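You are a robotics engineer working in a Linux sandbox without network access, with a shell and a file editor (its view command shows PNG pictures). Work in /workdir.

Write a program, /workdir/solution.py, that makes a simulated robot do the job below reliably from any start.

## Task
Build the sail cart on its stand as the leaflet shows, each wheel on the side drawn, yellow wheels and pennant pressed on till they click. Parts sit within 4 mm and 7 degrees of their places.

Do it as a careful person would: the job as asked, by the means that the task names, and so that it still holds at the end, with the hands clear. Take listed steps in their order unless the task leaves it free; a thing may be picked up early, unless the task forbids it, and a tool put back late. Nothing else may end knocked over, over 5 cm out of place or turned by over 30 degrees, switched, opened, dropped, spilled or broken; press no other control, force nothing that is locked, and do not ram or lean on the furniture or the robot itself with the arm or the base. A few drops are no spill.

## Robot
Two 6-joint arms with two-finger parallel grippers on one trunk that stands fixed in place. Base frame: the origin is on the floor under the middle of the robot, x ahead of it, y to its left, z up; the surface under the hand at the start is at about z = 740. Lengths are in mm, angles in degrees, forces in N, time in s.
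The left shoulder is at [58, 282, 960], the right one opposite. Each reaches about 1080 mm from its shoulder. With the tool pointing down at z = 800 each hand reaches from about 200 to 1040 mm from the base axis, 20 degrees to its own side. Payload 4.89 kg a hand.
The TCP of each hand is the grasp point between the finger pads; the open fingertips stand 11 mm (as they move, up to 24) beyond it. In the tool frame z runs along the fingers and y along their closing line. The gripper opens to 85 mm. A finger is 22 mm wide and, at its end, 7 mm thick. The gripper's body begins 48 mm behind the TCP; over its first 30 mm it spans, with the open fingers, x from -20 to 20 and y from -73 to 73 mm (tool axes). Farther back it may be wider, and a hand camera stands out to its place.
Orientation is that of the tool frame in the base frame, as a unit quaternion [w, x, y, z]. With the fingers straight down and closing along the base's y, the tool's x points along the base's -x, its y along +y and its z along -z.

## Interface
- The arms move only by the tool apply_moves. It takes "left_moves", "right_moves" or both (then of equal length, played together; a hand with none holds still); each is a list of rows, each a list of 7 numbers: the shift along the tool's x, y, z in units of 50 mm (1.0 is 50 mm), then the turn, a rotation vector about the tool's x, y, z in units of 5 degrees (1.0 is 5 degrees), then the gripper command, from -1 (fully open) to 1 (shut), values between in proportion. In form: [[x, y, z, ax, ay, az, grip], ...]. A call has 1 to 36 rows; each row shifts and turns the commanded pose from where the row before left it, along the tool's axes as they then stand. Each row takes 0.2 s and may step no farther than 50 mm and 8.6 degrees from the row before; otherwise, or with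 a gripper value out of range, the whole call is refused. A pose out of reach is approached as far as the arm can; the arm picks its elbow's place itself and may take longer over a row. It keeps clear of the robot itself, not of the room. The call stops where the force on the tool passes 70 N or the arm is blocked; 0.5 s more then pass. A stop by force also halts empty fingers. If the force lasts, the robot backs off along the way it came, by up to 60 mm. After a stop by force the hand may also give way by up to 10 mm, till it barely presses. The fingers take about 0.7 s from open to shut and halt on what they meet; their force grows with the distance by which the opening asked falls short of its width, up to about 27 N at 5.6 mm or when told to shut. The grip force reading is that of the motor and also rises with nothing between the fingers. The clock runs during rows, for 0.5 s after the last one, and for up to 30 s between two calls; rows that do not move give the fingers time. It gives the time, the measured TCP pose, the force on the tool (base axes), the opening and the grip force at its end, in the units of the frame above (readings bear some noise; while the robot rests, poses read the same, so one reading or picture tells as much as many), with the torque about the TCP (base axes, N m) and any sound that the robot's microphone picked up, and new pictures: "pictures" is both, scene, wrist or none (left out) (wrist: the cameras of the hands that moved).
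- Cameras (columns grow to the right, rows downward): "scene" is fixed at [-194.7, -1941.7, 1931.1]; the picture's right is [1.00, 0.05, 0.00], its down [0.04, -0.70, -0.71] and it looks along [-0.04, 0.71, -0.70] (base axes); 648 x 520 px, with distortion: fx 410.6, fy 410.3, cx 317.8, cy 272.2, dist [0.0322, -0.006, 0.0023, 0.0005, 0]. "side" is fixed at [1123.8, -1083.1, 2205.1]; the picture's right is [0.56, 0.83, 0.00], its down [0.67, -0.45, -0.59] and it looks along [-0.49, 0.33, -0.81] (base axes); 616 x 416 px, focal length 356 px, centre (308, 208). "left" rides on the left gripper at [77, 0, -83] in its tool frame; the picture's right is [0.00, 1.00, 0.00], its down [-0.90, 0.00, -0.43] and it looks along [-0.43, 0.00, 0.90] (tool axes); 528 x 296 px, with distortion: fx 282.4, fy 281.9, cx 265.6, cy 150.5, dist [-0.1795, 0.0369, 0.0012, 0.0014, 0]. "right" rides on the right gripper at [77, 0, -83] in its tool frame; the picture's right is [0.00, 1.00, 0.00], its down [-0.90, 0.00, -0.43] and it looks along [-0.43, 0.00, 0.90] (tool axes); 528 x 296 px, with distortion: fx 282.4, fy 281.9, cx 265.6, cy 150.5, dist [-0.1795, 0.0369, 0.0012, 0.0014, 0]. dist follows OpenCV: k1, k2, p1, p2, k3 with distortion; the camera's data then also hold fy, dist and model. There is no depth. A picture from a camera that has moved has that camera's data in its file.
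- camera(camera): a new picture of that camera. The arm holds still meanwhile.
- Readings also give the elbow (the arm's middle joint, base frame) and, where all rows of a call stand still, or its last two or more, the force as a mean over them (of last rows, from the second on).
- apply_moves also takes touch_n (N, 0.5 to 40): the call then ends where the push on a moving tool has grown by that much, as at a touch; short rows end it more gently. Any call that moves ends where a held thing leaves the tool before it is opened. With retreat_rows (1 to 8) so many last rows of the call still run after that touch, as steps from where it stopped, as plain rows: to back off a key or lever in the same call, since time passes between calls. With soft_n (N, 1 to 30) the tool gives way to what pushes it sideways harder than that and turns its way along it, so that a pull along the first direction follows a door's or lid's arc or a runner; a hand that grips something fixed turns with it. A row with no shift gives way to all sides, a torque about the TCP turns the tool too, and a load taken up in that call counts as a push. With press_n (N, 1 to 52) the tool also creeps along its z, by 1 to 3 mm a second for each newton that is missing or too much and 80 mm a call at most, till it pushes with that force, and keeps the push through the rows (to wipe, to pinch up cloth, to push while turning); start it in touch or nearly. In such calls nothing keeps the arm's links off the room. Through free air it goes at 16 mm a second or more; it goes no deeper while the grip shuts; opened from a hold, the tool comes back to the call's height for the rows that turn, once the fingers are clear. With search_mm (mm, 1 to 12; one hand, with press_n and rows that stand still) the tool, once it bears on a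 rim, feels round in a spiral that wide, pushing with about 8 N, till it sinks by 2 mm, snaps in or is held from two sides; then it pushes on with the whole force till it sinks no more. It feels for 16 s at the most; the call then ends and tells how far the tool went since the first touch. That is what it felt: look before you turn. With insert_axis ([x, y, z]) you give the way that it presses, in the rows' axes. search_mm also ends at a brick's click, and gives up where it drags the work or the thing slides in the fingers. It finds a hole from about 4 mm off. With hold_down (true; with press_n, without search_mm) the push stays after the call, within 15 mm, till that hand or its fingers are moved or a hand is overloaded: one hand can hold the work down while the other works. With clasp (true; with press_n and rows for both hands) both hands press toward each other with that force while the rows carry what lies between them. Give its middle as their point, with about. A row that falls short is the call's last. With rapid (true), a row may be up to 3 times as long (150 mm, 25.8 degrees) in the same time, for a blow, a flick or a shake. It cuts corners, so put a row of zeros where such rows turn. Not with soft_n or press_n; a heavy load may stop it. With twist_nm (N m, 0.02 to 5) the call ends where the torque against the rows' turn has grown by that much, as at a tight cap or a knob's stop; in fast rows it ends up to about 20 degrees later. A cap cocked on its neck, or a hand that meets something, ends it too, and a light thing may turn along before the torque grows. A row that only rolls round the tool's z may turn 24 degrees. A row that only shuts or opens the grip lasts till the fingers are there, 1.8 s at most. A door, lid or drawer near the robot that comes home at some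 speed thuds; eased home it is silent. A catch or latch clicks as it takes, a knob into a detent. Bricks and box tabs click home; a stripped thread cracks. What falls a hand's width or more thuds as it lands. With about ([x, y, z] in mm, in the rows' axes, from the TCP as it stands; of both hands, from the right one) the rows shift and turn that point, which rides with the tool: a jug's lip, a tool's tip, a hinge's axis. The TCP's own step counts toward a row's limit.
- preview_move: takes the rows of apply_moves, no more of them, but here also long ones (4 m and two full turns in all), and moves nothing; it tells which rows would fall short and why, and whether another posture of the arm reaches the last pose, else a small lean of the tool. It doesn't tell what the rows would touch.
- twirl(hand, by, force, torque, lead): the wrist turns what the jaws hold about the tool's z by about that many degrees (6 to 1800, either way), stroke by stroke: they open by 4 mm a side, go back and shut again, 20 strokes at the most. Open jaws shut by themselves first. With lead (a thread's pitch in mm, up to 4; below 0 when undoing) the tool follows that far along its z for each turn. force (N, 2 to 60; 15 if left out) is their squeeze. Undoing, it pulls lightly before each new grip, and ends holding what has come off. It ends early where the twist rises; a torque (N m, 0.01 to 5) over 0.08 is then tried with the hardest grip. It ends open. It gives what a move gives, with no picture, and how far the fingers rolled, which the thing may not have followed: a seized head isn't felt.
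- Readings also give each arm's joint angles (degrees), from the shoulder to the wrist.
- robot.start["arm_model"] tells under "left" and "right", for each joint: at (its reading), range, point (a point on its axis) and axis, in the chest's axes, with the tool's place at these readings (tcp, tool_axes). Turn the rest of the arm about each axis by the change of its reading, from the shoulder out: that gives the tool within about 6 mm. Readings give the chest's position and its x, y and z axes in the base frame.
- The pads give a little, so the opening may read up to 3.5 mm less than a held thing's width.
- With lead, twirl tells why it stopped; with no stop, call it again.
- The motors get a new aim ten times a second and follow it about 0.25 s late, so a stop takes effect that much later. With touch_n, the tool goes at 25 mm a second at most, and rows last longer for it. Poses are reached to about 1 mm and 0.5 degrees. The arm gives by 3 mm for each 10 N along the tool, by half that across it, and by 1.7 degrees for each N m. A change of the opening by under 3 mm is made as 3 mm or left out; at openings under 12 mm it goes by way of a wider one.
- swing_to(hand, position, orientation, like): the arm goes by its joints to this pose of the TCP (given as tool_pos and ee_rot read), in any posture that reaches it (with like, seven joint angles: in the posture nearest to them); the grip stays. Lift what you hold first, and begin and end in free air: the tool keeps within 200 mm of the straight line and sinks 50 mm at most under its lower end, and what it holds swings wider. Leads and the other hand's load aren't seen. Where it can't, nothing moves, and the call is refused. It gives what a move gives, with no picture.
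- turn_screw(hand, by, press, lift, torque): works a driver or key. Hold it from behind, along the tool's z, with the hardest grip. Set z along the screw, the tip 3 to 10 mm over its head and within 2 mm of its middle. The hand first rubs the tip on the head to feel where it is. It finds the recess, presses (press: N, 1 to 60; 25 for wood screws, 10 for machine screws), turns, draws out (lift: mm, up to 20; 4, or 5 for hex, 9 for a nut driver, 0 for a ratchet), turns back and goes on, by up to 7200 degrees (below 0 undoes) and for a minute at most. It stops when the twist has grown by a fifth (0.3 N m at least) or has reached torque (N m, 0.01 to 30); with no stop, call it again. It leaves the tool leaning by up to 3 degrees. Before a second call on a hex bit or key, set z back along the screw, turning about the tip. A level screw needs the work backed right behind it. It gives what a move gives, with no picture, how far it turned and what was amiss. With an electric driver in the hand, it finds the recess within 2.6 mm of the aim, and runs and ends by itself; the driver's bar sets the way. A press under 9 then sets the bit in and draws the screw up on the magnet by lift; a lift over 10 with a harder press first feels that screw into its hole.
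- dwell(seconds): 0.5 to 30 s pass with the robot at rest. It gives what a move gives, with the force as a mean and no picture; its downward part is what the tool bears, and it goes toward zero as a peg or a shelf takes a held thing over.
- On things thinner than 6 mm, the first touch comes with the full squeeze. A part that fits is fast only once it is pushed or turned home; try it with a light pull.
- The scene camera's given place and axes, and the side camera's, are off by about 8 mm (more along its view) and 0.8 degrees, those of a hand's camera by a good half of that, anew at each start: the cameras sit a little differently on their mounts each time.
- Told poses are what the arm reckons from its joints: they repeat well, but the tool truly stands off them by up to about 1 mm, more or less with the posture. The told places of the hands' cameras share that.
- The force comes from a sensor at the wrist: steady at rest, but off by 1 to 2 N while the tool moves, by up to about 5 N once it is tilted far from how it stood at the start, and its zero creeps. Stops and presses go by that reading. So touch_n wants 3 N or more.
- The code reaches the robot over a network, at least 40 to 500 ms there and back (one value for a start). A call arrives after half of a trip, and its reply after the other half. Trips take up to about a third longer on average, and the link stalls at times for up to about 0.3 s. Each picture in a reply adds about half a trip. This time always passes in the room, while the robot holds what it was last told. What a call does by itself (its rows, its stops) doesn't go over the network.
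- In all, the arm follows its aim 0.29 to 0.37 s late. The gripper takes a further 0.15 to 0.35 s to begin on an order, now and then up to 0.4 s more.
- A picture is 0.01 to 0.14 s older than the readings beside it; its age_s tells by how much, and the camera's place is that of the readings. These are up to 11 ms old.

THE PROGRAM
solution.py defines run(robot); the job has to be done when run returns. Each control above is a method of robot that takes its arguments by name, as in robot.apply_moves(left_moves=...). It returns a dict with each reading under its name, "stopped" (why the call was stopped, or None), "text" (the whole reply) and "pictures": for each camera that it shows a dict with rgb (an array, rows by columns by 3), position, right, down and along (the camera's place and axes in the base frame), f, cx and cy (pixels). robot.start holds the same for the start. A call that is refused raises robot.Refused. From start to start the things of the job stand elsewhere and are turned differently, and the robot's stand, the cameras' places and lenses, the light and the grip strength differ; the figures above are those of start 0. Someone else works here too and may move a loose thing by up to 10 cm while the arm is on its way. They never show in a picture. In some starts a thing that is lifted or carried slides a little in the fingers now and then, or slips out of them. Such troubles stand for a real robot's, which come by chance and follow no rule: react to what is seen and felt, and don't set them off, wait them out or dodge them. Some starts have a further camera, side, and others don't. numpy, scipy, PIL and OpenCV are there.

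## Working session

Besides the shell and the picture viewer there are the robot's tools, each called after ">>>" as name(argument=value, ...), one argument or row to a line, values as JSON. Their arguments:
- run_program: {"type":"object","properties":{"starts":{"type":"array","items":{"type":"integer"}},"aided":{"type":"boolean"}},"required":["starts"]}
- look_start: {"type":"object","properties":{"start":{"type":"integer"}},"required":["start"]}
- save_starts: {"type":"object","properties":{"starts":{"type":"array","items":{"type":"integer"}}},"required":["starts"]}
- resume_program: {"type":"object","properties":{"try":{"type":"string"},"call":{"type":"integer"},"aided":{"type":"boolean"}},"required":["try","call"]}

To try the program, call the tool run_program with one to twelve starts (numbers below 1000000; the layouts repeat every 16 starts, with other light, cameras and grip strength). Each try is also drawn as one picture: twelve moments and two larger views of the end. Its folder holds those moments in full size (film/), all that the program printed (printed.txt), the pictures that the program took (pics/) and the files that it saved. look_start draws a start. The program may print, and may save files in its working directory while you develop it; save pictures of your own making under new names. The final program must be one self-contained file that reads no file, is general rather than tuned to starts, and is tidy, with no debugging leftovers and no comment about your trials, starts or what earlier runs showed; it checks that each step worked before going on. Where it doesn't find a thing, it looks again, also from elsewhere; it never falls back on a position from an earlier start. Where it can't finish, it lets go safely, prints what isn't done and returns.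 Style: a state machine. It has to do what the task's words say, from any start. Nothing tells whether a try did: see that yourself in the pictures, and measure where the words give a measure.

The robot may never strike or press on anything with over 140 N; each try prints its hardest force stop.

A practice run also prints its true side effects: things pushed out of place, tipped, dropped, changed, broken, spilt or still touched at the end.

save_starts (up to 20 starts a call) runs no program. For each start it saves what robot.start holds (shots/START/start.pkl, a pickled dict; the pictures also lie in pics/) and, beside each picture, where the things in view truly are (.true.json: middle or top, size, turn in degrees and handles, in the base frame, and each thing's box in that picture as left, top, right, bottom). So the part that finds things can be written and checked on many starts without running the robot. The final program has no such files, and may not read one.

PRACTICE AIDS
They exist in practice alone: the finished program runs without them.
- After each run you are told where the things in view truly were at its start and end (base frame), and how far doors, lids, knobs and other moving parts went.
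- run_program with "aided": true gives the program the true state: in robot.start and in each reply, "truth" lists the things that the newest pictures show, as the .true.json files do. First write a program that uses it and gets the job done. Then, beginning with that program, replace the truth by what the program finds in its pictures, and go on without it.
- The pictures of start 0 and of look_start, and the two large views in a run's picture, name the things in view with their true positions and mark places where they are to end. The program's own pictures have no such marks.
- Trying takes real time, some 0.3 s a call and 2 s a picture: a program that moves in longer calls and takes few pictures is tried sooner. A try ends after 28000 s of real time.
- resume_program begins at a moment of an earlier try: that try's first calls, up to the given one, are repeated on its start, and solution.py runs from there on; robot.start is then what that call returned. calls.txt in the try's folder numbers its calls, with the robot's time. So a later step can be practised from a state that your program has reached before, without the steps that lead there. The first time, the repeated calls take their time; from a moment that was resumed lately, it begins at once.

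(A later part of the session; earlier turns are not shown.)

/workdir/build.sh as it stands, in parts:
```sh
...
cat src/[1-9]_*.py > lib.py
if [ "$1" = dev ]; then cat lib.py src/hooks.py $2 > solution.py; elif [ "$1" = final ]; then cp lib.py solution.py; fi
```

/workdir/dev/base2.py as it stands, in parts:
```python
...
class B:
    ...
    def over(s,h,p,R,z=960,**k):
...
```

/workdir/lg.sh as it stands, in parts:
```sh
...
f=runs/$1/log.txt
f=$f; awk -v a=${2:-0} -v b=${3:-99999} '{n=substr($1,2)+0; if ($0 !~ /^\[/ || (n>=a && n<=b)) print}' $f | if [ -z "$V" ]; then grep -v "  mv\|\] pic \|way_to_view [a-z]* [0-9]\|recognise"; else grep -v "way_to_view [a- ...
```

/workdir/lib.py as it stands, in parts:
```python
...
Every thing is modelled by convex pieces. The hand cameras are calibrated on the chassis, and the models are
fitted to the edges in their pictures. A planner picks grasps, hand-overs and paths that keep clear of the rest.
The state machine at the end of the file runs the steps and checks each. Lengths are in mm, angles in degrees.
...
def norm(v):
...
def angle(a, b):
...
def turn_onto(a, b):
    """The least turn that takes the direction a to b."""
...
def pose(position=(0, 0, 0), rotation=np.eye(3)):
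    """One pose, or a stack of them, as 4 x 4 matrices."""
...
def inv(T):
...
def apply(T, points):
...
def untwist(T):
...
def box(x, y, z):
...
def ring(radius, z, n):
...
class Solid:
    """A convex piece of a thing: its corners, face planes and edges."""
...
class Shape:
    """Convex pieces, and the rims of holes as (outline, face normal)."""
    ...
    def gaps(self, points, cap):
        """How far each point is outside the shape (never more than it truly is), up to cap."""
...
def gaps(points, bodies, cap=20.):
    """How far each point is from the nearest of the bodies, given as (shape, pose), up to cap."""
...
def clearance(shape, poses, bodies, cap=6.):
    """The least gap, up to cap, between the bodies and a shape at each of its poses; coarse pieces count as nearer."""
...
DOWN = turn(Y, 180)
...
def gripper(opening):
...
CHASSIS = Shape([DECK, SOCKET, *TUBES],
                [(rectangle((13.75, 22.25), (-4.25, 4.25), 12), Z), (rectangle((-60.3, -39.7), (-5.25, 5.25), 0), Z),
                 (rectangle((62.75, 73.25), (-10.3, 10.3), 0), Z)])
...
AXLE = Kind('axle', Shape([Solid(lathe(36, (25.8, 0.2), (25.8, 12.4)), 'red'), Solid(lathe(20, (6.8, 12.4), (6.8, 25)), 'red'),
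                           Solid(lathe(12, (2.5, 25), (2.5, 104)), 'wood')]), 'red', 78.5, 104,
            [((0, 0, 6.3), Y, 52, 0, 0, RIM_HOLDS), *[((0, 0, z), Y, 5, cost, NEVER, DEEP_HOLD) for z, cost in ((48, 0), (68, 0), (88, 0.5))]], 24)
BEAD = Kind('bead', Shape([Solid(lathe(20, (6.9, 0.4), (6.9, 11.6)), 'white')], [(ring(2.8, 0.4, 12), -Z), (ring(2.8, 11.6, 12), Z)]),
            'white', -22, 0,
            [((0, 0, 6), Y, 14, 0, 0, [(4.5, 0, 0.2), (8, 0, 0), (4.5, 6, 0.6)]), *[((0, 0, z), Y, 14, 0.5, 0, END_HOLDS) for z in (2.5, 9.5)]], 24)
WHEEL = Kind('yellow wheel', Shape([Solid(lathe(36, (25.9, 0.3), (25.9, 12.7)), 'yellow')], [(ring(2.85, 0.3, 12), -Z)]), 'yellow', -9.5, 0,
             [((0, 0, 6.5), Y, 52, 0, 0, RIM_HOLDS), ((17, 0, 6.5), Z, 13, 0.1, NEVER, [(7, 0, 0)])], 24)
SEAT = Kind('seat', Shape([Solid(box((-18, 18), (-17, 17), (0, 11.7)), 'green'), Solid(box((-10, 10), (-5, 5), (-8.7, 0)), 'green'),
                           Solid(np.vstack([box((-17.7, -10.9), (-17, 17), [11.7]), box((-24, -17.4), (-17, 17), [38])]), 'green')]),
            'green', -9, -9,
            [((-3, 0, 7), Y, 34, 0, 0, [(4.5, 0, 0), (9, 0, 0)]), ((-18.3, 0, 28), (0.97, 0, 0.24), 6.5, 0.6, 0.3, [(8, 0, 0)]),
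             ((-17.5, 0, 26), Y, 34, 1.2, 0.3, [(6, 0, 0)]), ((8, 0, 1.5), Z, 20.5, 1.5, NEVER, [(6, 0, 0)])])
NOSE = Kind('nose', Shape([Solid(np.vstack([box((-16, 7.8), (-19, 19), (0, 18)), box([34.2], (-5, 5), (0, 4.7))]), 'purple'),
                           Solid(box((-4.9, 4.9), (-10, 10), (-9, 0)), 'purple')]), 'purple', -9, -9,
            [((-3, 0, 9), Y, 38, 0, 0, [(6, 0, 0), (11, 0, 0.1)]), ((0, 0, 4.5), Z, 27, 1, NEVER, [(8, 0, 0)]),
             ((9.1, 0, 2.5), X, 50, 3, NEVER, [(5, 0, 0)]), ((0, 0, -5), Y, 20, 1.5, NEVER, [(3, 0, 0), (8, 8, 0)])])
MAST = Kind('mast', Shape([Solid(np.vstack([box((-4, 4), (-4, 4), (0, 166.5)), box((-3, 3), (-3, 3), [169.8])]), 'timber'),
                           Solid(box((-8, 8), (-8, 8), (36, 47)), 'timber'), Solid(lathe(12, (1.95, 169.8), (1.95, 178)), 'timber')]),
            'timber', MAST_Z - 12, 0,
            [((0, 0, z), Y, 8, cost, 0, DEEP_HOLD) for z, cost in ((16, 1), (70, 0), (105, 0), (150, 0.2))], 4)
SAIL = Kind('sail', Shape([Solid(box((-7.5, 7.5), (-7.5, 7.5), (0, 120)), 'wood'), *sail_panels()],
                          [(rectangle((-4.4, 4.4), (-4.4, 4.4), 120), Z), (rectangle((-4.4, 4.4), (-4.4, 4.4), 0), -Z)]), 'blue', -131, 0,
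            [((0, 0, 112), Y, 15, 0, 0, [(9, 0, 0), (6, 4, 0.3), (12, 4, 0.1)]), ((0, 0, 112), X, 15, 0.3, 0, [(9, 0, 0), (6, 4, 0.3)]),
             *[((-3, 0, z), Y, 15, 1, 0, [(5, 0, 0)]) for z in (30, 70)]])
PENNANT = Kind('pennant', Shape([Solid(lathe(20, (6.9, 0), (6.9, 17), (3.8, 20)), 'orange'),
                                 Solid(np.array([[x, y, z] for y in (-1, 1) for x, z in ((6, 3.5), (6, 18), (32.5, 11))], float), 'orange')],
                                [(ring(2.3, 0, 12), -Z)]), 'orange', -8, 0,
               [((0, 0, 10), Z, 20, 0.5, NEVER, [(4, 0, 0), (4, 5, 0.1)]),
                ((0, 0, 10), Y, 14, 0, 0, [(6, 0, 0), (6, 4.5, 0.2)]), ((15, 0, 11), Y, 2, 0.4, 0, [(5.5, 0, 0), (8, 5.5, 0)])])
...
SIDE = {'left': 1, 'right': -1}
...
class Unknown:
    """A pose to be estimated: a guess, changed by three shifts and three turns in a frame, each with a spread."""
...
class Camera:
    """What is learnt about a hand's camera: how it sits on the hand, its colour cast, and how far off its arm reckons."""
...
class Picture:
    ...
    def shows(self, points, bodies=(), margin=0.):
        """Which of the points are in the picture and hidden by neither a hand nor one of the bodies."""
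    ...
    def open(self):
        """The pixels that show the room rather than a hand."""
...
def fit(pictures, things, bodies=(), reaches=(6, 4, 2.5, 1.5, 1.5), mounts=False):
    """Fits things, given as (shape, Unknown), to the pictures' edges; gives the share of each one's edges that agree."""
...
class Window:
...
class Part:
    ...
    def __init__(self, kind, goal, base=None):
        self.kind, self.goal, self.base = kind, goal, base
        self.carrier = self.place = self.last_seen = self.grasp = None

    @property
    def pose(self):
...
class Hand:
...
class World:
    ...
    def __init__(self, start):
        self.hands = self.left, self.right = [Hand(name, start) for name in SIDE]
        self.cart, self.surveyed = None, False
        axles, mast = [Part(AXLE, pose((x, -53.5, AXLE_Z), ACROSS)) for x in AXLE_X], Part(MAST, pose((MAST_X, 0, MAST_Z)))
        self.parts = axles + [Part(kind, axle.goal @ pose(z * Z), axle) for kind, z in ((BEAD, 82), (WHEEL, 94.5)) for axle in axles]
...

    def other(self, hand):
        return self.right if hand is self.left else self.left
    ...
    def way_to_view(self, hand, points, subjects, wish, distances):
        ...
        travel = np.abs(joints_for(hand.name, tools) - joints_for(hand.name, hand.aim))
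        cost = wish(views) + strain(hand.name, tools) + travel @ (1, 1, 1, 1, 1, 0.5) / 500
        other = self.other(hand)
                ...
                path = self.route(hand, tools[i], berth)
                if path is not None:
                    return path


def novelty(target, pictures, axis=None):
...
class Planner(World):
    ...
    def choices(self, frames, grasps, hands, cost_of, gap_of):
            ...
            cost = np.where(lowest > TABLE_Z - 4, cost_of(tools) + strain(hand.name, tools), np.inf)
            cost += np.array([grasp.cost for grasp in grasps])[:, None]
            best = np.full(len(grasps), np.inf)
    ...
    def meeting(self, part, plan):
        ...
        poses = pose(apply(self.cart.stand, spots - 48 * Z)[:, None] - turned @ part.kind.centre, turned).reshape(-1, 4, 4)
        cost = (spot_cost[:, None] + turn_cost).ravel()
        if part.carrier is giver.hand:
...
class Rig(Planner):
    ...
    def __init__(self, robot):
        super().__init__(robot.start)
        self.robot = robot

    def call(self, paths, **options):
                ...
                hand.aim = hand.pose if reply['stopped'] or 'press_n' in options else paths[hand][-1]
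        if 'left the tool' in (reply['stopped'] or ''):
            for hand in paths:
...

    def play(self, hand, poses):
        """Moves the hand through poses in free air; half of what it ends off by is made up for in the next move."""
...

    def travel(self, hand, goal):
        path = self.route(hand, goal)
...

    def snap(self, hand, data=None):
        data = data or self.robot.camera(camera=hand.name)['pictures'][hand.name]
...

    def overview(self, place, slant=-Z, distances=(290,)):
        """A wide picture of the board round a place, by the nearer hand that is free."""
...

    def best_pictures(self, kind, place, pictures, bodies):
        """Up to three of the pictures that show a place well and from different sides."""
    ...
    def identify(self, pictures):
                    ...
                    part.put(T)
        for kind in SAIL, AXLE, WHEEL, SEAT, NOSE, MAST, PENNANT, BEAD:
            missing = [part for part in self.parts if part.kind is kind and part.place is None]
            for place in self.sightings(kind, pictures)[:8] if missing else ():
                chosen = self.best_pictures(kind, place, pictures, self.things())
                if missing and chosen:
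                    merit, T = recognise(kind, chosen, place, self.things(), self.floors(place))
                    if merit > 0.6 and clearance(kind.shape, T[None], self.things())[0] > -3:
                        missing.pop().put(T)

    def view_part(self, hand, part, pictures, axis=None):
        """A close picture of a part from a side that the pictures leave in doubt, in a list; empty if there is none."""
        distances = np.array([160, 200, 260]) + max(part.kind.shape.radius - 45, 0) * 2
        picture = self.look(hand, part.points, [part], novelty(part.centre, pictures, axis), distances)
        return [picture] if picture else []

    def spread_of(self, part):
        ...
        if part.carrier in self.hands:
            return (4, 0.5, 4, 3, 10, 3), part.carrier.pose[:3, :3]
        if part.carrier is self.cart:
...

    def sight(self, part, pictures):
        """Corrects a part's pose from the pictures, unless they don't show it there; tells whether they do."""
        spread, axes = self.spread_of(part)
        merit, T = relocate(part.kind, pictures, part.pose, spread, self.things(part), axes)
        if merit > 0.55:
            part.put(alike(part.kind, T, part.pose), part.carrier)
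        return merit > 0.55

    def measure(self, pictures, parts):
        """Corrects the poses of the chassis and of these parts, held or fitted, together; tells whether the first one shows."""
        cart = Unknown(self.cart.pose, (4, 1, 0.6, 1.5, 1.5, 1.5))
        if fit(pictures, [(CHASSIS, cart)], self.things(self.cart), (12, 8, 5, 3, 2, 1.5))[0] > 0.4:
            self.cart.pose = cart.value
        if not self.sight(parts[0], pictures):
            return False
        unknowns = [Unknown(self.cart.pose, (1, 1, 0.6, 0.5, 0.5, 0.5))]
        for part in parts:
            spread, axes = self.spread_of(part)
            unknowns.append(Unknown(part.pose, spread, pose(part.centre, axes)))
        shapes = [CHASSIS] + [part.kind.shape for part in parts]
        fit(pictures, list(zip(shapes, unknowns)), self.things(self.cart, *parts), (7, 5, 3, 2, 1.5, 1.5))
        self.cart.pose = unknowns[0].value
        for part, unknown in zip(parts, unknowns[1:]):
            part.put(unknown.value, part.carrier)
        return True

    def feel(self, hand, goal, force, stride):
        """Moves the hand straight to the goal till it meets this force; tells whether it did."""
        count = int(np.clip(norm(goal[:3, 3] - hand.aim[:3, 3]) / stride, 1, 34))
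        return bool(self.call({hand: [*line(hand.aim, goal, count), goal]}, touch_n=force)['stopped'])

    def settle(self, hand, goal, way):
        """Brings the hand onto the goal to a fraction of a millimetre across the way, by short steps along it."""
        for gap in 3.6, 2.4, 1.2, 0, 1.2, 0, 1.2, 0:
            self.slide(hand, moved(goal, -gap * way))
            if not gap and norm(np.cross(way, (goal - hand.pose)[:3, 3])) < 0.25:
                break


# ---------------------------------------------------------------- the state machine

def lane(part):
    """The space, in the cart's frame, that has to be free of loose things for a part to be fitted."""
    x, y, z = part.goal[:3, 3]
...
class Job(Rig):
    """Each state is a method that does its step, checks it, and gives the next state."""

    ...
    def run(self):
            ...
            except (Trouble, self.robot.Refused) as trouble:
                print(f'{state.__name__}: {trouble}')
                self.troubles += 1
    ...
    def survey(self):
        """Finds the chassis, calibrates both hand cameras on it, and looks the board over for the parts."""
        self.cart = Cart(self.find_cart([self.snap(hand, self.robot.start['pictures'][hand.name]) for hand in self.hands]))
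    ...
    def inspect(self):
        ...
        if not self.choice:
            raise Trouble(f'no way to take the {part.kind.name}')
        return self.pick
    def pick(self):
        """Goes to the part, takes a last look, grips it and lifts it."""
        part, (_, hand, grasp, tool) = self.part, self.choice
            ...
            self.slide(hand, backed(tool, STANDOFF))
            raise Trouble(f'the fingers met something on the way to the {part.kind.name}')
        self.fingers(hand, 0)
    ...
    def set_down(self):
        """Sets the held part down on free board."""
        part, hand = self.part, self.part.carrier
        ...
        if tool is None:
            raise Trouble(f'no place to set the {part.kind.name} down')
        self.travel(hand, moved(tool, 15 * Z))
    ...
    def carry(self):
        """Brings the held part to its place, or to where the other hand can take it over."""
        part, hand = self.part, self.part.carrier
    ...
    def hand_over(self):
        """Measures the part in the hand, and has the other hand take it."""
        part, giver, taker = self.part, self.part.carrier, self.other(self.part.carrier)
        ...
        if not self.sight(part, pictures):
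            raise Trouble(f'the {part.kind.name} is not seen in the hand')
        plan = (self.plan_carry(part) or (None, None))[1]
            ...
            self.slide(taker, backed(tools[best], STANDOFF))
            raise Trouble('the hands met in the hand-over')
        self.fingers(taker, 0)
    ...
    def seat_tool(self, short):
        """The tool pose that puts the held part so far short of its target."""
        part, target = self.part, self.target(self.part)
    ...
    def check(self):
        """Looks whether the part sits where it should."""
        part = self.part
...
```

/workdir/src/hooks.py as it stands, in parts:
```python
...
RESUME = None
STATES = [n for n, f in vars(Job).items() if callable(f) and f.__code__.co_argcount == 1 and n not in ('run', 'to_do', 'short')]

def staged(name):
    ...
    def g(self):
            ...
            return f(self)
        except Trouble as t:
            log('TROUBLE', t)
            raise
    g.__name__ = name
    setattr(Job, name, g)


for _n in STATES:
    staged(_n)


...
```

```bash
cd /workdir && python3 - <<'E'
s=open('src/5_world.py').read()
s=s.replace('''        self.carrier = self.place = self.last_seen = self.grasp = None
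''','''        self.carrier = self.place = self.last_seen = self.grasp = None
        self.clicked = self.done = False
''')
s=s.replace('''        self.cart, self.surveyed = None, False
''','''        self.cart, self.surveyed, self.setbacks = None, False, 0
''')
s=s.replace('''    def other(self, hand):''','''    def misfit(self, part):
        """How far a part is short of its target, how far beside the way to it, and by how much it is turned."""
        target = self.target(part)
        error = untwist(inv(target) @ alike(part.kind, part.pose, target))
        return -error[2] * np.sign(part.kind.travel), norm(error[:2]), norm(error[3:])

    def whim(self, shape):
        """Small random costs that grow with the setbacks, so that a plan that failed is not made again and again."""
        return 0.5 * min(self.setbacks, 4) * np.random.default_rng(self.setbacks).random(shape)

    def other(self, hand):''')
s=s.replace("travel @ (1, 1, 1, 1, 1, 0.5) / 500","travel @ (1, 1, 1, 1, 1, 0.5) / 500 + self.whim(len(views))")
open('src/5_world.py','w').write(s)

s=open('src/6_grasp.py').read()
s=s.replace("cost += np.array([grasp.cost for grasp in grasps])[:, None]","cost += np.array([grasp.cost for grasp in grasps])[:, None] + self.whim(cost.shape)")
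s=s.replace("cost = (spot_cost[:, None] + turn_cost).ravel()","cost = (spot_cost[:, None] + turn_cost).ravel() + self.whim(len(poses))")
open('src/6_grasp.py','w').write(s)

s=open('src/7_rig.py').read()
s=s.replace("self.robot = robot\n","self.robot, self.heard = robot, ''\n")
old=s[s.index("        if 'left the tool' in"):s.index("    def play(")]
new='''        self.heard += str(reply.get('heard'))
        for hand in self.hands:
            part, why = self.held(hand), reply['stopped'] or ''
            if part and (hand.opening < 0.3 * part.grasp.width or 'left the tool' in why and hand.name + ' hand' in why):
                part.lose()
                raise Trouble(f'the {part.kind.name} left the fingers')
        return reply

'''
s=s.replace(old,new)
old=s[s.index("    def travel("):s.index("    def snap(")]
new='''    def reach(self, hand, goal):
        """Takes the hand to the goal through free air; tells whether there was a way."""
        path = self.route(hand, goal)
        path = self.route(hand, goal, 1.5) if path is None else path
        if path is not None:
            hand.refuge = None
            self.play(hand, path)
        return path is not None

    def go_home(self, hand):
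        """Takes the hand to its resting place, or as far towards it as it can get."""
        for _ in range(3):
            if norm(hand.aim[:3, 3] - hand.home[:3, 3]) < 5 or self.reach(hand, hand.home):
                return
            shifts = [40 * Z - 60 * X, 80 * Z, 80 * SIDE[hand.name] * Y, -40 * hand.aim[:3, 2], -40 * X, 25 * Z]
            if not any(self.reach(hand, moved(hand.aim, shift)) for shift in shifts):
                return

    def travel(self, hand, goal):
        """Takes the hand to the goal; if there is no way, the hands draw back first."""
        other = self.other(hand)
        if not self.reach(hand, goal):
            self.go_home(hand)
            if not self.held(other):
                self.go_home(other)
            if not self.reach(hand, goal):
                raise Trouble(f'no free way for the {hand.name} hand')

    def fingers(self, hand, opening):
        order = float(np.clip(1 - 2 * opening / 85, -1, 1))
        if order != hand.order:
            hand.order = order
            self.call({hand: [hand.aim]})

    def ready(self, hand, opening):
        """Sets an empty hand's opening where the fingers have room for it."""
        other = self.other(hand)
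        for width in np.linspace(np.clip(hand.opening, 0, 85), opening, 4)[1:]:
            if clearance(gripper(round(width)), hand.pose[None], [*self.obstacles(), (other.shape, other.pose)])[0] < 2:
                self.go_home(hand)
        self.fingers(hand, opening)

'''
s=s.replace(old,new)
s=s.replace('''        if path is not None:
            self.play(hand, path)
            return self.snap(hand)''','''        if path is not None:
            hand.refuge = None
            self.play(hand, path)
            return self.snap(hand)''')
old=s[s.index("    def overview("):s.index("    def best_pictures(")]
new='''    def overviews(self, spots, slant=-Z):
        """Wide pictures of the table round spots in the stand's frame, each by the nearer hand."""
        pictures = []
        for spot in spots:
            points = apply(self.cart.stand, np.mgrid[-200:201:100, -60:61:60, -48:-47].reshape(3, -1).T + (*spot, 0))
            hand = self.nearer_hand(points.mean(0))
            self.go_home(self.other(hand))
            self.ready(hand, 85)
            pictures.append(self.look(hand, points, [self.cart, *self.parts], lambda views: angle(views[:, :3, 2], slant) / 15, (290,)))
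        return [picture for picture in pictures if picture]

'''
s=s.replace(old,new)
old=s[s.index("        for kind in SAIL, AXLE, WHEEL, SEAT"):s.index("    def view_part(")]
new='''        for kind in SAIL, AXLE, WHEEL, SEAT, NOSE, MAST, PENNANT, BEAD:
            missing = [part for part in self.parts if part.kind is kind and part.place is None]
            for part, T in zip(missing, self.finds(kind, pictures, 0.6)):
                part.put(T)

    def finds(self, kind, pictures, least):
        """Yields poses of at least this merit at which the pictures show a part of this kind that isn't known yet."""
        for place in self.sightings(kind, pictures)[:8]:
            chosen = self.best_pictures(kind, place, pictures, self.things())
            if chosen:
                merit, T = recognise(kind, chosen, place, self.things(), self.floors(place))
                if merit > least and (least < 0.5 or clearance(kind.shape, T[None], self.things())[0] > -3):
                    yield T

'''
s=s.replace(old,new)
s=s.replace("return (4, 0.5, 4, 3, 10, 3), part","return (4, 0.5, 4, 1, 10, 1), part")
old=s[s.index("    def sight("):s.index("    def feel(")]
new='''    def sight(self, part, pictures):
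        """Corrects a part's pose from the pictures, unless they don't show it there; tells whether they do."""
        kind, bodies, (spread, axes) = part.kind, self.things(part), self.spread_of(part)
        merit, T = relocate(kind, pictures, part.pose, spread, bodies, axes)
        shaded = kind is BEAD and part.carrier is not None
        if merit < 0.66 and not shaded and not part.done:
            rival, other = recognise(kind, pictures, part.centre, bodies, [] if part.carrier else self.floors(part.centre))
            merit, T = (rival, other) if rival > merit + 0.08 else (merit, T)
        seen = merit > (0.45 if shaded else 0.55)
        if seen:
            part.put(alike(kind, T, part.pose), part.carrier)
        return seen

    def still_there(self, part, picture):
        """Whether a new picture leaves it possible that the part is where it was."""
        bodies = self.things(part)
        windows = [Window(picture, part.kind, part.centre, 15, bodies)] * (part.kind is not BEAD)
        return (picture.shows(part.points, bodies).mean() < 0.3
                or refine(part.kind, [picture], windows, part.pose, (0.5,) * 6, bodies)[0] > 0.42)

    def measure(self, pictures, part):
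        """Corrects the poses of the chassis, of a held or fitted part, and of what it goes on; tells whether the part shows."""
        cart = Unknown(self.cart.pose, (4, 1, 0.6, 1.5, 1.5, 1.5))
        if fit(pictures, [(CHASSIS, cart)], self.things(self.cart), (12, 8, 5, 3, 2, 1.5))[0] > 0.4:
            self.cart.pose = cart.value
        if part.kind is PENNANT:
            sail, mast = self.parts[-2], part.base
            self.sight(sail, pictures)
            mast.put(sail.pose @ inv(sail.goal) @ mast.goal, self.cart)
        elif part.base:
            self.sight(part.base, pictures)
        if not self.sight(part, pictures):
            return False
        parts, unknowns = [part] + [part.base] * bool(part.base), [Unknown(self.cart.pose, (1, 1, 0.6, 0.5, 0.5, 0.5))]
        for each in parts:
            spread, axes = self.spread_of(each)
            unknowns.append(Unknown(each.pose, np.minimum(spread, 0.5 if each.done else 10), pose(each.centre, axes)))
        shapes = [CHASSIS] + [each.kind.shape for each in parts]
        fit(pictures, list(zip(shapes, unknowns)), self.things(self.cart, *parts), (3, 2, 1.5, 1.5))
        self.cart.pose = unknowns[0].value
        for each, unknown in zip(parts, unknowns[1:]):
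            each.put(unknown.value, each.carrier)
        return True

'''
s=s.replace(old,new)
open('src/7_rig.py','w').write(s)

s=open('src/6_grasp.py').read()
open('src/6_grasp.py','w').write(s)
E
cat > src/8_job.py <<'E'


# ---------------------------------------------------------------- the state machine

PATIENCE = 90
BOARD_SPOTS = (110, -90), (110, 90), (340, 90), (340, -90), (-150, -90), (-150, 90), (-390, 90), (-390, -90)
TABLE_SPOTS = (0, -160), (350, -160), (560, -90), (560, 120), (420, 260), (-420, 260), (-560, 120), (-560, -90), (-350, -160)


def lane(part):
    """The space, in the cart's frame, that has to be free of loose things for a part to be fitted."""
    x = part.goal[0, 3]
    spans = {AXLE: [(44, -168, -25)], BEAD: [(26, 25, 90), (20, -95, -25)], WHEEL: [(44, 25, 92), (20, -95, -25)]}
    return [Shape([Solid(box((x - w, x + w), (near, far), (-48, 60)))]) for w, near, far in spans.get(part.kind, [])]


class Job(Rig):
    """Each state is a method that does its step, checks it, and gives the next state."""

    def __init__(self, robot):
        super().__init__(robot)
        self.part = self.choice = self.worker = None
        self.pictures, self.park_it, self.sought = [], False, []

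    def run(self):
        """Steps through the states; after a failed step it recovers, and where it makes no headway it gives up."""
        state, steps, left = self.survey, 0, len(self.parts)
        while state:
            try:
                state = state()
            except Exception as trouble:
                print(f'{state.__name__}: {trouble}')
                state = {self.give_up: self.finish, self.finish: None}.get(state, self.recover)
            steps, left = steps + 1 if len(self.to_do()) == left else 0, len(self.to_do())
            if steps == PATIENCE and state:
                state = self.give_up
        if left:
            print('Not done:', ', '.join(part.kind.name for part in self.to_do()))

    # ---- helpers

    def to_do(self):
        return [part for part in self.parts if not part.done]

    def lanes(self, parts):
        return [(shape, self.cart.pose) for part in parts for shape in lane(part)]

    def way_in(self):
        return inward(self.part, self.target(self.part))

    def seat_tool(self, short):
        """The tool pose that puts the held part so far short of its target."""
        part = self.part
        return moved(alike(part.kind, self.target(part), part.pose) @ inv(part.place), -self.way_in() * short)

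    def shortfall(self):
        return self.misfit(self.part)[0]

    def is_in(self, part):
        """Whether a part is on its way in or home, rather than lying loose."""
        short, beside, turned = self.misfit(part)
        depth = abs(part.kind.travel) - 2 if part.kind in (AXLE, BEAD, WHEEL, PENNANT) else 3
        return -4 < short < depth and beside < 3 and turned < (15 if part.kind is BEAD else 6)

    def examine(self, part):
        """Takes two close pictures of a loose part; tells whether they show it."""
        hand = self.nearer_hand(part.centre)
        self.go_home(self.other(hand))
        self.ready(hand, 85)
        self.worker, self.pictures = hand, self.view_part(hand, part, [])
        self.pictures += self.view_part(hand, part, self.pictures)
        return bool(self.pictures) and self.sight(part, self.pictures)

    def leads(self, part):
        """Yields poses at which a missing part may lie, looking farther and farther afield."""
        rounds = [(BOARD_SPOTS, -Z), (TABLE_SPOTS, -Z), (BOARD_SPOTS, Y - Z), (BOARD_SPOTS, -Y - Z)]
        if part.last_seen is not None:
            spot = apply(inv(self.cart.stand), part.last_seen)[:2]
            rounds = [(spot + [(0, -60), (0, 60)], -Z), (spot + [(-90, 0), (90, 0)], 0.5 * X - Z), *rounds]
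        tried = []
        for spots, slant in rounds:
            pictures = self.overviews(spots, slant)
            for least in 0.6, 0.3:
                for T in self.finds(part.kind, pictures, least):
                    if all(norm(apply(T, part.kind.centre) - place) > 15 for place in tried):
                        tried.append(apply(T, part.kind.centre))
                        yield T

    def grip(self, hand, grasp):
        """Shuts the fingers, and opens them again unless they hold something of the grasp's width."""
        self.fingers(hand, 0)
        if not max(grasp.width - 4, 0.8) < hand.opening < grasp.width + 3:
            self.fingers(hand, spread(grasp.width, 5))
            raise Trouble(f'the {self.part.kind.name} is not between the fingers')

    def let_go(self, hand, carrier):
        """Opens the fingers, leaves the part to the other hand, the cart or the room, and draws the hand back."""
        part = self.held(hand)
        part.put(part.pose, carrier)
        hand.refuge = backed(hand.aim, STANDOFF)
        self.fingers(hand, spread(hand.opening + 0.5, 4))
        self.slide(hand, hand.refuge, 8)

    def put_away(self, hand):
        """Sets the held part down on free board."""
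        part = self.held(hand)
        tool = self.parking(part, self.lanes(self.to_do()))
        if tool is None:
            raise Trouble(f'no place to set the {part.kind.name} down')
        self.travel(hand, moved(tool, 15 * Z))
        self.feel(hand, moved(tool, -4 * Z), 4, 2)
        self.slide(hand, hand.pose)
        self.let_go(hand, None)

    def lay_on(self, hands, part, way):
        """Sets one hand's shut fingertips just behind a part, ready to push it this way; gives the hand."""
        depth = max(self.misfit(part)[0], 0)
        reach = apply(part.pose, part.kind.shape.points) @ way
        point = part.pose[:3, 3] + way * (reach.min() - part.pose[:3, 3] @ way) + 5 * Z * (part.kind is BEAD)
        other = self.other(hands[0])
        choice = self.press(hands, point, way, depth, part, (other.pose, other.shape) if len(hands) == 1 else None)
        if not choice:
            raise Trouble(f'no room to push the {part.kind.name}')
        hand = choice.hand
        self.ready(hand, 0)
        self.travel(hand, moved(choice.tool, -14 * way))
        hand.refuge = hand.aim
        self.slide(hand, moved(choice.tool, -1.5 * way), 4)
        return hand

    def back_up(self, hand, axle):
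        """Pushes an axle home with the fingertips and leaves them behind its red wheel."""
        way = axle.pose[:3, 2]
        self.lay_on([hand], axle, way)
        depth = max(self.misfit(axle)[0], 0)
        self.feel(hand, moved(hand.aim, way * (depth + 1.3)), 5, 1.3)
        axle.put(moved(axle.pose, way * depth), self.cart)

    def press_home(self, hand):
        """Pushes in small steps till the part clicks; behind a wheel the other hand pushes back."""
        part, way, helper = self.part, self.way_in(), self.other(hand)
        pushes = {hand: way, helper: -way} if part.kind is WHEEL else {hand: way}
        for _ in range(14):
            if 'snap' in self.heard or abs(hand.force @ way) > 36:
                break
            paths = {each: [moved(each.aim, push * step) for step in (1.1, 2.2, 2.2)] for each, push in pushes.items()}
            if self.call(paths)['stopped']:
                break
        part.clicked = 'snap' in self.heard
        self.call({each: [moved(each.pose, -0.5 * push)] * 2 for each, push in pushes.items()})

    # ---- states

    def survey(self):
        """Finds the chassis, calibrates both hand cameras on it, and looks the board over for the parts."""
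        for hand in self.hands:
            hand.camera = Camera() if self.setbacks else hand.camera
        T = self.cart and self.cart.stand
        if T is None:
            T = self.find_cart([self.snap(hand, self.robot.start['pictures'][hand.name]) for hand in self.hands])
        for x, y in (450, 250), (550, 400), (380, 480):
            if T is None:
                for hand in self.hands:
                    self.slide(hand, pose((x, y * SIDE[hand.name], 1100), DOWN), 40)
                T = self.find_cart([self.snap(hand) for hand in self.hands])
        if T is None:
            raise Trouble('the chassis cannot be found')
        self.cart = Cart(T)
        self.agree_on_cart([self.calibrate(hand) for hand in self.hands])
        self.identify(self.overviews(BOARD_SPOTS))
        self.surveyed, self.setbacks = True, 0
        return self.choose

    def choose(self):
        """Takes up the next part of the leaflet; but first one that is missing, or a loose one that lies in its way."""
        if not self.to_do():
            return self.finish
        self.part, self.park_it = self.to_do()[0], False
        if self.part.carrier is self.cart:
            return self.check
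        missing = [part for part in self.to_do() if part.place is None and (part is self.part or part not in self.sought)]
        if missing:
            self.part = missing[0]
            return self.search
        lanes = self.lanes([self.part])
        blockers = [part for part in self.loose() if gaps(apply(part.pose, part.kind.shape.cloud), lanes).min() < 2]
        twin = next((part for part in blockers if part.kind is self.part.kind), self.part)
        if self.part not in blockers:
            self.part.place, twin.place = twin.place, self.part.place
        blockers = [part for part in blockers if part is not self.part and (part is not twin or self.part in blockers)]
        if blockers:
            self.part, self.park_it = blockers[0], True
        return self.inspect

    def search(self):
        """Looks for a missing part, and takes a close look at whatever may be it."""
        part = self.part
        for T in self.leads(part):
            part.put(T)
            if self.examine(part):
                return self.choose
            part.lose()
        self.sought.append(part)
        return self.give_up if self.sought.count(part) > 1 else self.choose

    def inspect(self):
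        """Looks at the part from close by."""
        part = self.part
        if not self.examine(part):
            part.lose()
            return self.choose
        if part is self.to_do()[0] and self.is_in(part):
            part.put(part.pose, self.cart)
            return self.check
        return self.plan

    def plan(self):
        """Finds a way to take the part and fit it; failing that, to lay it or its neighbour elsewhere first."""
        part = self.part
        self.choice = None if self.park_it else self.plan_pick(part)
        if not self.choice:
            self.choice, self.park_it = cheapest(self.picks(part)), True
        if self.choice:
            return self.pick
        for other in sorted(self.loose(), key=lambda other: norm(other.centre - part.centre))[1:4]:
            if self.picks(other) and self.picks(part, other):
                self.part = other
                return self.inspect
        raise Trouble(f'no way to take the {part.kind.name}')

    def pick(self):
        """Goes to the part, takes a last look, grips it and lifts it."""
        part, (_, hand, grasp, tool) = self.part, self.choice
        self.go_home(self.other(hand))
        self.ready(hand, spread(grasp.width))
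        self.travel(hand, backed(tool, STANDOFF))
        hand.refuge, grip, picture = hand.aim, inv(part.pose) @ tool, self.snap(hand)
        if not (self.still_there(part, picture) and self.sight(part, [picture, *self.pictures])):
            return self.inspect
        if norm((part.pose @ grip - tool)[:3, 3]) > 4:
            return self.inspect
        tool = part.pose @ grip
        self.slide(hand, backed(tool, 12))
        if self.feel(hand, tool, 8, 3) and norm((hand.pose - tool)[:3, 3]) > 2:
            raise Trouble(f'the fingers met something on the way to the {part.kind.name}')
        self.grip(hand, grasp)
        part.grasp, hand.refuge = grasp, moved(hand.aim, Z * (38 if part.kind in (MAST, SAIL) else 20))
        part.put(part.pose, hand)
        self.slide(hand, hand.refuge, 8)
        return self.set_down if self.park_it else self.carry

    def set_down(self):
        """Lays the held part on free board, to be taken anew later."""
        self.put_away(self.part.carrier)
        return self.choose

    def carry(self):
        """Brings the held part to its place, or to where the other hand can take it over."""
        part, hand = self.part, self.part.carrier
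        self.go_home(self.other(hand))
        found = self.plan_carry(part)
        if not found:
            self.setbacks += 1
            return self.set_down
        choice, plan = found
        if plan:
            self.travel(hand, plan.place @ inv(part.place))
            return self.hand_over
        self.travel(hand, moved(choice.tool, -self.way_in() * (abs(part.kind.travel) + HOVER)))
        return self.align

    def hand_over(self):
        """Measures the part in the hand, and has the other hand take it."""
        part, giver, taker = self.part, self.part.carrier, self.other(self.part.carrier)
        self.ready(taker, 85)
        pictures = [self.snap(giver)]
        pictures += self.view_part(taker, part, pictures)
        if not self.sight(part, pictures):
            raise Trouble(f'the {part.kind.name} is not seen in the hand')
        plan = (self.plan_carry(part) or (None, None))[1]
        if not plan or not np.allclose(plan.place, part.pose):
            return self.carry
        grasp = plan.taker.grasp
        self.ready(taker, spread(grasp.width, 5))
        self.travel(taker, backed(part.pose @ plan.tool, STANDOFF))
        taker.refuge = taker.aim
        if not self.sight(part, [self.snap(taker), self.snap(giver), *pictures[1:]]):
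            raise Trouble(f'the {part.kind.name} is not seen in the hand')
        shifts = np.mgrid[-1.5:1.6:0.5, 0:1, -1.5:1.6:0.5].reshape(3, -1).T
        tools = part.pose @ plan.tool @ pose(shifts)
        room = gap_between(part.grasp.width, grasp.width, inv(giver.pose) @ tools, 0)
        best = (np.minimum(room, 2) - 0.3 * norm(shifts)).argmax()
        if room[best] < 0.5:
            raise Trouble('the hands have no room for the hand-over')
        self.slide(taker, backed(tools[best], 14))
        if self.feel(taker, tools[best], 5, 2.5):
            raise Trouble('the hands met in the hand-over')
        self.grip(taker, grasp)
        part.grasp, taker.refuge = grasp, None
        self.let_go(giver, taker)
        return self.carry

    def align(self):
        """Measures the held part and its place with both hands' cameras."""
        part, hand, helper = self.part, self.part.carrier, self.other(self.part.carrier)
        way, length = self.way_in(), abs(part.kind.travel)
        joint = apply(self.target(part), part.kind.mouth) - way * length
        points = joint + np.vstack([ring(9, -1, 8), ring(7, -HOVER, 8), ring(2, 0, 4)]) @ turn_onto(Z, way).T
        self.ready(helper, 85)
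        pictures = [self.snap(hand)]
        telling = pictures * bool(pictures[0].shows(points[-4:], [(part.kind.shape, part.pose)]).all())
        for _ in range(2):
            picture = self.look(helper, points, [], novelty(joint, telling + pictures[1:], way))
            pictures += [picture] * bool(picture)
        if len(pictures) < 2 or not self.measure(pictures, part):
            raise Trouble(f'the {part.kind.name} is not seen in the hand')
        change = untwist(inv(hand.pose) @ self.seat_tool(length + HOVER))
        return self.insert if norm(change[:3]) < 5 and norm(change[3:]) < (8 if part.kind is BEAD else 4) else self.carry

    def insert(self):
        """Puts the part in, feeling for what stops it; the other hand keeps an axle from backing out."""
        part, hand, helper = self.part, self.part.carrier, self.other(self.part.carrier)
        length = abs(part.kind.travel)
        if part.kind in (BEAD, WHEEL):
            self.back_up(helper, part.base)
        else:
            self.go_home(helper)
        way, hand.refuge, self.heard = self.way_in(), self.seat_tool(length + HOVER), ''
        self.slide(hand, hand.refuge, 5)
        self.settle(hand, self.seat_tool(length + 1.5), way)
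        self.feel(hand, moved(hand.aim, way * 7), 3.5, 1.1)
        if self.shortfall() > length - 2.5:
            self.call({hand: [hand.aim] * 3}, press_n=6, search_mm=2.5, insert_axis=(way @ hand.aim[:3, :3]).tolist())
        if self.shortfall() > length - 2.5:
            raise Trouble(f'the {part.kind.name} does not go in')
        if self.shortfall() > 0.5:
            self.feel(hand, moved(hand.aim, way * (self.shortfall() + 0.3)), 6, 4 if length > 30 else 1.2)
        if self.shortfall() > max(length / 2, 7):
            raise Trouble(f'the {part.kind.name} sticks on its way in')
        if part.kind in (WHEEL, PENNANT):
            self.press_home(hand)
        return self.release

    def release(self):
        """Leaves the part on the cart."""
        part, hand, helper = self.part, self.part.carrier, self.other(self.part.carrier)
        self.worker = hand
        self.let_go(hand, self.cart)
        part.put(alike(part.kind, self.target(part), part.pose), self.cart)
        if part.kind in (BEAD, WHEEL):
            self.slide(helper, helper.refuge)
        return self.check

    def check(self):
        """Looks whether the part sits where it should."""
        part, hand = self.part, self.worker
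        pictures = [self.snap(hand)]
        self.go_home(self.other(hand))
        for _ in range(2):
            pictures += self.view_part(hand, part, pictures)
            seen = self.measure(pictures, part)
            home = seen and self.is_in(part) and self.shortfall() < (7 if part.kind is BEAD else 2.5)
            if part.clicked or home and part.kind not in (WHEEL, PENNANT):
                part.put(alike(part.kind, part.pose, self.target(part)) if home else self.target(part), self.cart)
                part.done, self.setbacks = True, 0
                return self.choose
        self.setbacks += 1
        if seen and self.is_in(part):
            return self.push
        part.put(part.pose) if seen else part.lose()
        return self.choose

    def push(self):
        """Pushes a part that isn't quite home the rest of the way with the fingertips."""
        part, way, depth = self.part, self.way_in(), max(self.shortfall(), 0)
        for hand in self.hands:
            self.go_home(hand)
        self.worker = hand = self.lay_on(self.hands, part, way)
        pushers, self.heard = [hand], ''
        if part.kind in (BEAD, WHEEL):
            pushers.append(self.other(hand))
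            self.back_up(pushers[1], part.base)
        self.feel(hand, moved(hand.aim, way * (depth + 1.8)), 6, 1.3)
        if part.kind in (WHEEL, PENNANT):
            self.press_home(hand)
        part.put(alike(part.kind, self.target(part), part.pose), self.cart)
        for hand in pushers:
            self.slide(hand, hand.refuge)
        return self.check

    def recover(self):
        """Backs the hands off from what they were at, and goes on with the part that is held, or from the start of a step."""
        held = next((part for part in self.parts if part.carrier in self.hands), None)
        self.setbacks += self.part is None or self.part.place is not None
        for hand in sorted(self.hands, key=lambda hand: bool(self.held(hand))):
            refuge, hand.refuge = hand.refuge, None
            if hand.order == 1 and hand.opening > 1 and not self.held(hand):
                self.fingers(hand, spread(hand.opening, 4))
            if refuge is not None:
                self.slide(hand, refuge, 8)
        if not self.surveyed:
            return self.survey
        if held:
            self.part = held
            return self.set_down if self.park_it or self.setbacks % 3 == 0 else self.carry
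        return self.choose

    def give_up(self):
        """Lays down what the hands hold."""
        for hand in self.hands:
            if self.held(hand):
                self.go_home(self.other(hand))
                self.put_away(hand)
        return self.finish

    def finish(self):
        """Takes the hands clear."""
        for hand in self.hands if self.cart else ():
            self.go_home(hand)


def run(robot):
    Job(robot).run()
E
python3 - <<'E'
s=open('src/hooks.py').read()
s=s.replace("""STATES = [n for n, f in vars(Job).items() if callable(f) and f.__code__.co_argcount == 1 and n not in ('run', 'to_do', 'short')]""",
"""STATES = list(vars(Job))[list(vars(Job)).index('survey'):]
STATES = [n for n in STATES if callable(getattr(Job, n))]
_measure = Rig.measure


def measure(self, pictures, part):
    r = _measure(self, pictures, part)
    t = self.target(part)
    log('measure', r, untwist(inv(t) @ alike(part.kind, part.pose, t)), 'cart', untwist(inv(self.cart.stand) @ self.cart.pose),
        *(['base', untwist(inv(self.cart.pose @ part.base.goal) @ alike(part.base.kind, part.base.pose, self.cart.pose @ part.base.goal))] if part.base else []))
    return r


Rig.measure = measure
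_shortfall = Job.shortfall


def shortfall(self):
    r = _shortfall(self)
    if STATE.get('short') != round(r, 1):
        log('  short', round(r, 1))
    STATE['short'] = round(r, 1)
    return r


Job.shortfall = shortfall
traced(Rig, 'still_there', lambda r: r)
traced(Planner, 'parking', show)
traced(World, 'route', lambda r: None if r is None else len(r))""")
s=s.replace("""        except Trouble as t:
            log('TROUBLE', t)
            raise
""","""        except Trouble as t:
            log('TROUBLE', t)
            STATE['troubles'] = STATE.get('troubles', 0) + 1
            if self.setbacks >= globals().get('MAX_SETBACKS', 4):
                raise SystemExit
            raise
        except Exception:
            log('BUG', traceback.format_exc())
            raise SystemExit
""")
open('src/hooks.py','w').write(s)
s=open('lg.sh').read()
s=s.replace('way_to_view [a-z]* [0-9]','way_to_view [a-z]* [0-9]\\|route [a-z]* [0-9]')
open('lg.sh','w').write(s)
E
cat lg.sh; sh build.sh dev; python3 -c "
import solution" ; rm -f log.txt; python3 -m pyflakes lib.py 2>&1 | head
```

```text
#!/bin/sh
# sh lg.sh RUN [from-call [to-call]] : brief log ; V=1 shows the moves too
f=runs/$1/log.txt
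f=$f; awk -v a=${2:-0} -v b=${3:-99999} '{n=substr($1,2)+0; if ($0 !~ /^\[/ || (n>=a && n<=b)) print}' $f | if [ -z "$V" ]; then grep -v "  mv\|\] pic \|way_to_view [a-z]* [0-9]\|route [a-z]* [0-9]\|recognise"; else grep -v "way_to_view [a-z]* [0-9]\|route [a-z]* [0-9]"; fi | sed 's/ t[0-9]* w[0-9]*\]/]/; s/; the commanded pose now.*//' | tr -s ' ' | cut -c1-${W:-200}
python3.13: No module named pyflakes
```

>>> run_program(
  starts=[1,10,12,13,0],
)

```text
start 1: the program ran to its end; ended at 1681 s after 693 calls; force stops 0; side effects: none; picture: runs/012_start1/film.png
truly, at the start (base frame, mm): wheel axle middle [568.0, 512.0, 803.0], turned 111.0 degrees; wheel axle middle [739.0, 128.0, 803.0], turned 50.0 degrees; cart mast middle [725.0, -95.0, 840.0], turned -90.0 degrees; striped sail middle [696.0, -215.0, 811.0], turned 180.0 degrees; cart seat middle [506.0, -68.0, 774.0], turned 16.0 degrees; cart nose middle [552.0, -228.0, 764.0], turned 12.0 degrees; cart wheel middle [782.0, 465.0, 757.0], turned -88.0 degrees; cart wheel middle [490.0, 255.0, 757.0], turned 63.0 degrees; mast pennant middle [491.0, -166.0, 756.0], turned 51.0 degrees; cart chassis middle [625.0, 95.0, 793.0], turned -90.0 degrees; sail cart board middle [625.0, 95.0, 766.0], turned -90.0 degrees
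truly, at the end (base frame, mm): wheel axle middle [623.0, 154.0, 780.0], turned -90.0 degrees; wheel axle middle [623.0, 34.0, 780.0], turned -90.0 degrees; axle bead middle [659.0, 154.0, 780.0], turned -90.0 degrees; cart mast middle [625.0, 76.0, 878.0], turned -89.0 degrees; striped sail middle [624.0, 77.0, 897.0], turned -88.0 degrees; cart seat middle [624.0, 147.0, 813.0], turned -90.0 degrees; cart nose middle [624.0, 17.0, 803.0], turned -90.0 degrees; cart wheel middle [671.0, 154.0, 780.0], turned 90.0 degrees; cart wheel middle [672.0, 34.0, 780.0], turned -90.0 degrees; mast pennant middle [624.0, 63.0, 968.0], turned -90.0 degrees
pick: the bead is not between the fingers
pick: the bead is not between the fingers
pick: the bead is not between the fingers
pick: the bead is not between the fingers
pick: the bead is not between the fingers
insert: no free way for the right hand
carry: the bead left the fingers

start 10: the program ran to its end; ended at 568 s after 200 calls; force stops 0; side effects: none; picture: runs/012_start10/film.png
truly, at the start (base frame, mm): wheel axle middle [764.0, 517.0, 803.0], turned 76.0 degrees; axle bead middle [766.0, 399.0, 757.0], turned -59.0 degrees; wheel axle middle [879.0, 477.0, 803.0], turned 70.0 degrees; axle bead middle [839.0, 383.0, 757.0], turned -168.0 degrees; cart mast middle [875.0, -45.0, 840.0], turned -90.0 degrees; striped sail middle [846.0, -165.0, 811.0], turned 180.0 degrees; cart seat middle [655.0, -19.0, 774.0], turned -100.0 degrees; cart nose middle [650.0, -157.0, 764.0], turned -99.0 degrees; cart wheel middle [822.0, 312.0, 757.0], turned 157.0 degrees; cart wheel middle [845.0, 170.0, 757.0], turned -109.0 degrees; mast pennant middle [660.0, -211.0, 756.0], turned 18.0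 degrees; cart chassis middle [775.0, 145.0, 793.0], turned -90.0 degrees
truly, at the end (base frame, mm): wheel axle middle [773.0, 85.0, 781.0], turned -91.0 degrees; wheel axle middle [773.0, 205.0, 781.0], turned 100.0 degrees; axle bead middle [816.0, 98.0, 757.0], turned 143.0 degrees; cart mast middle [875.0, -45.0, 840.0], turned -90.0 degrees; striped sail middle [846.0, -165.0, 811.0], turned -180.0 degrees; cart seat middle [655.0, -19.0, 774.0], turned -100.0 degrees; cart nose middle [650.0, -157.0, 764.0], turned -99.0 degrees; cart wheel middle [822.0, 312.0, 757.0], turned 157.0 degrees; cart wheel middle [845.0, 170.0, 757.0], turned -109.0 degrees; mast pennant middle [660.0, -211.0, 756.0], turned 18.0 degrees; cart chassis middle [775.0, 145.0, 793.0], turned -90.0 degrees; sail cart board middle [775.0, 145.0, 766.0], turned -90.0 degrees; sail cart leaflet middle [1067.0, 8.0, 873.0], turned -90.0 degrees; paper windmill board middle [860.0, 145.0, 570.0], turned -90.0 degrees; model mill board middle [860.0, 145.0, 451.0], turned -90.0 degrees
carry: the bead left the fingers
plan: no way to take the bead
plan: no way to take the bead
plan: no way to take the bead
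plan: no way to take the bead

start 12: the program ran to its end; ended at 1896 s after 666 calls; force stops 0; side effects: none; picture: runs/012_start12/film.png
truly, at the start (base frame, mm): wheel axle middle [697.0, 192.0, 803.0], turned -174.0 degrees; axle bead middle [731.0, 444.0, 757.0], turned -26.0 degrees; wheel axle middle [545.0, 167.0, 803.0], turned -60.0 degrees; axle bead middle [742.0, 405.0, 757.0], turned 36.0 degrees; cart mast middle [775.0, -145.0, 840.0], turned -90.0 degrees; striped sail middle [746.0, -265.0, 811.0], turned -180.0 degrees; cart seat middle [571.0, -109.0, 775.0], turned -73.0 degrees; cart nose middle [542.0, -319.0, 764.0], turned 177.0 degrees; cart wheel middle [540.0, 321.0, 757.0], turned -150.0 degrees; cart wheel middle [816.0, 196.0, 757.0], turned 178.0 degrees; mast pennant middle [813.0, -222.0, 756.0], turned -119.0 degrees; cart chassis middle [675.0, 45.0, 793.0], turned -90.0 degrees; sail cart board middle [675.0, 45.0, 766.0], turned -90.0 degrees
truly, at the end (base frame, mm): wheel axle middle [673.0, -15.0, 780.0], turned -90.0 degrees; wheel axle middle [674.0, 105.0, 780.0], turned 90.0 degrees; cart mast middle [675.0, 27.0, 878.0], turned -90.0 degrees; striped sail middle [675.0, 28.0, 897.0], turned -91.0 degrees; cart seat middle [676.0, 98.0, 813.0], turned -90.0 degrees; cart nose middle [674.0, -32.0, 803.0], turned -90.0 degrees; cart wheel middle [723.0, 104.0, 780.0], turned 90.0 degrees; cart wheel middle [722.0, -16.0, 780.0], turned -90.0 degrees; mast pennant middle [675.0, 14.0, 968.0], turned -91.0 degrees
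search: stopped in row 6 (left hand): the arm was blocked; the commanded pose is now the measured one
search: stopped in row 6 (left hand): the arm was blocked; the commanded pose is now the measured one

start 13: the program ran to its end; ended at 2630 s after 887 calls; force stops 0; side effects: none; picture: runs/012_start13/film.png
truly, at the start (base frame, mm): wheel axle middle [762.0, 242.0, 803.0], turned -8.0 degrees; axle bead middle [668.0, 405.0, 757.0], turned 61.0 degrees; wheel axle middle [824.0, 128.0, 803.0], turned -28.0 degrees; axle bead middle [738.0, 145.0, 757.0], turned -116.0 degrees; cart mast middle [825.0, -145.0, 840.0], turned -90.0 degrees; striped sail middle [796.0, -265.0, 811.0], turned 180.0 degrees; cart seat middle [729.0, -137.0, 774.0], turned 130.0 degrees; cart nose middle [637.0, -287.0, 764.0], turned 55.0 degrees; cart wheel middle [689.0, 321.0, 757.0], turned 8.0 degrees; cart wheel middle [592.0, 101.0, 757.0], turned 98.0 degrees; mast pennant middle [560.0, -171.0, 755.0], turned -112.0 degrees; cart chassis middle [725.0, 45.0, 793.0], turned -90.0 degrees; sail cart board middle [725.0, 45.0, 766.0], turned -90.0 degrees; windmill kit board middle [795.0, -245.0, 640.0], turned -90.0 degrees
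truly, at the end (base frame, mm): wheel axle middle [806.0, -3.0, 768.0], turned 99.0 degrees; wheel axle middle [723.0, 93.0, 789.0], turned -172.0 degrees; cart mast middle [825.0, -145.0, 840.0], turned -90.0 degrees; striped sail middle [796.0, -265.0, 811.0], turned 180.0 degrees; cart seat middle [729.0, -137.0, 774.0], turned 130.0 degrees; cart nose middle [637.0, -287.0, 764.0], turned 55.0 degrees; cart wheel middle [689.0, 321.0, 757.0], turned 8.0 degrees; cart wheel middle [601.0, 239.0, 757.0], turned 93.0 degrees; mast pennant middle [560.0, -172.0, 755.0], turned -113.0 degrees; sail cart board middle [725.0, 45.0, 766.0], turned -90.0 degrees; brown mailer front wall middle [656.0, 85.0, 636.0], turned to 0.0 degrees (shut 90.0, open 0.0); cart chassis middle [794.0, 57.0, 779.0], turned -69.0 degrees; windmill kit board middle [795.0, -245.0, 640.0], turned -90.0 degrees; brown mailer middle [735.0, 85.0, 636.0], turned -90.0 degrees; medium storey middle [705.0, -115.0, 478.0], turned -90.0 degrees; paper windmill board middle [810.0, 45.0, 570.0], turned -90.0 degrees
truly, parts that move: brown mailer front wall turns from 90 (shut) to 0 (open) degrees: 0 at the start, 0 to 0 on the way, 0 at the end
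set_down: the yellow wheel left the fingers
plan: no way to take the bead

start 0: the program ran to its end; ended at 1271 s after 552 calls; force stops 0; side effects: none; picture: runs/012_start0/film.png
truly, at the start (base frame, mm): wheel axle middle [691.0, 325.0, 803.0], turned 178.0 degrees; axle bead middle [607.0, 310.0, 757.0], turned 48.0 degrees; wheel axle middle [752.0, 489.0, 797.0], turned -69.0 degrees; axle bead middle [593.0, 107.0, 757.0], turned -43.0 degrees; cart mast middle [825.0, -145.0, 840.0], turned -90.0 degrees; striped sail middle [796.0, -265.0, 811.0], turned 180.0 degrees; cart seat middle [712.0, -350.0, 774.0], turned 173.0 degrees; cart nose middle [671.0, -256.0, 764.0], turned -117.0 degrees; cart wheel middle [815.0, 271.0, 757.0], turned 93.0 degrees; cart wheel middle [641.0, 431.0, 757.0], turned -169.0 degrees; mast pennant middle [570.0, -236.0, 756.0], turned -94.0 degrees; cart chassis middle [725.0, 45.0, 793.0], turned -90.0 degrees; sail cart board middle [725.0, 45.0, 766.0], turned -90.0 degrees
truly, at the end (base frame, mm): wheel axle middle [723.0, -17.0, 780.0], turned -91.0 degrees; wheel axle middle [724.0, 103.0, 780.0], turned -91.0 degrees; cart mast middle [725.0, 25.0, 878.0], turned -92.0 degrees; striped sail middle [724.0, 26.0, 897.0], turned -92.0 degrees; cart seat middle [726.0, 96.0, 813.0], turned -91.0 degrees; cart nose middle [724.0, -34.0, 803.0], turned -91.0 degrees; cart wheel middle [772.0, -17.0, 780.0], turned -91.0 degrees; cart wheel middle [773.0, 103.0, 780.0], turned -91.0 degrees; mast pennant middle [724.0, 13.0, 968.0], turned -92.0 degrees
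```

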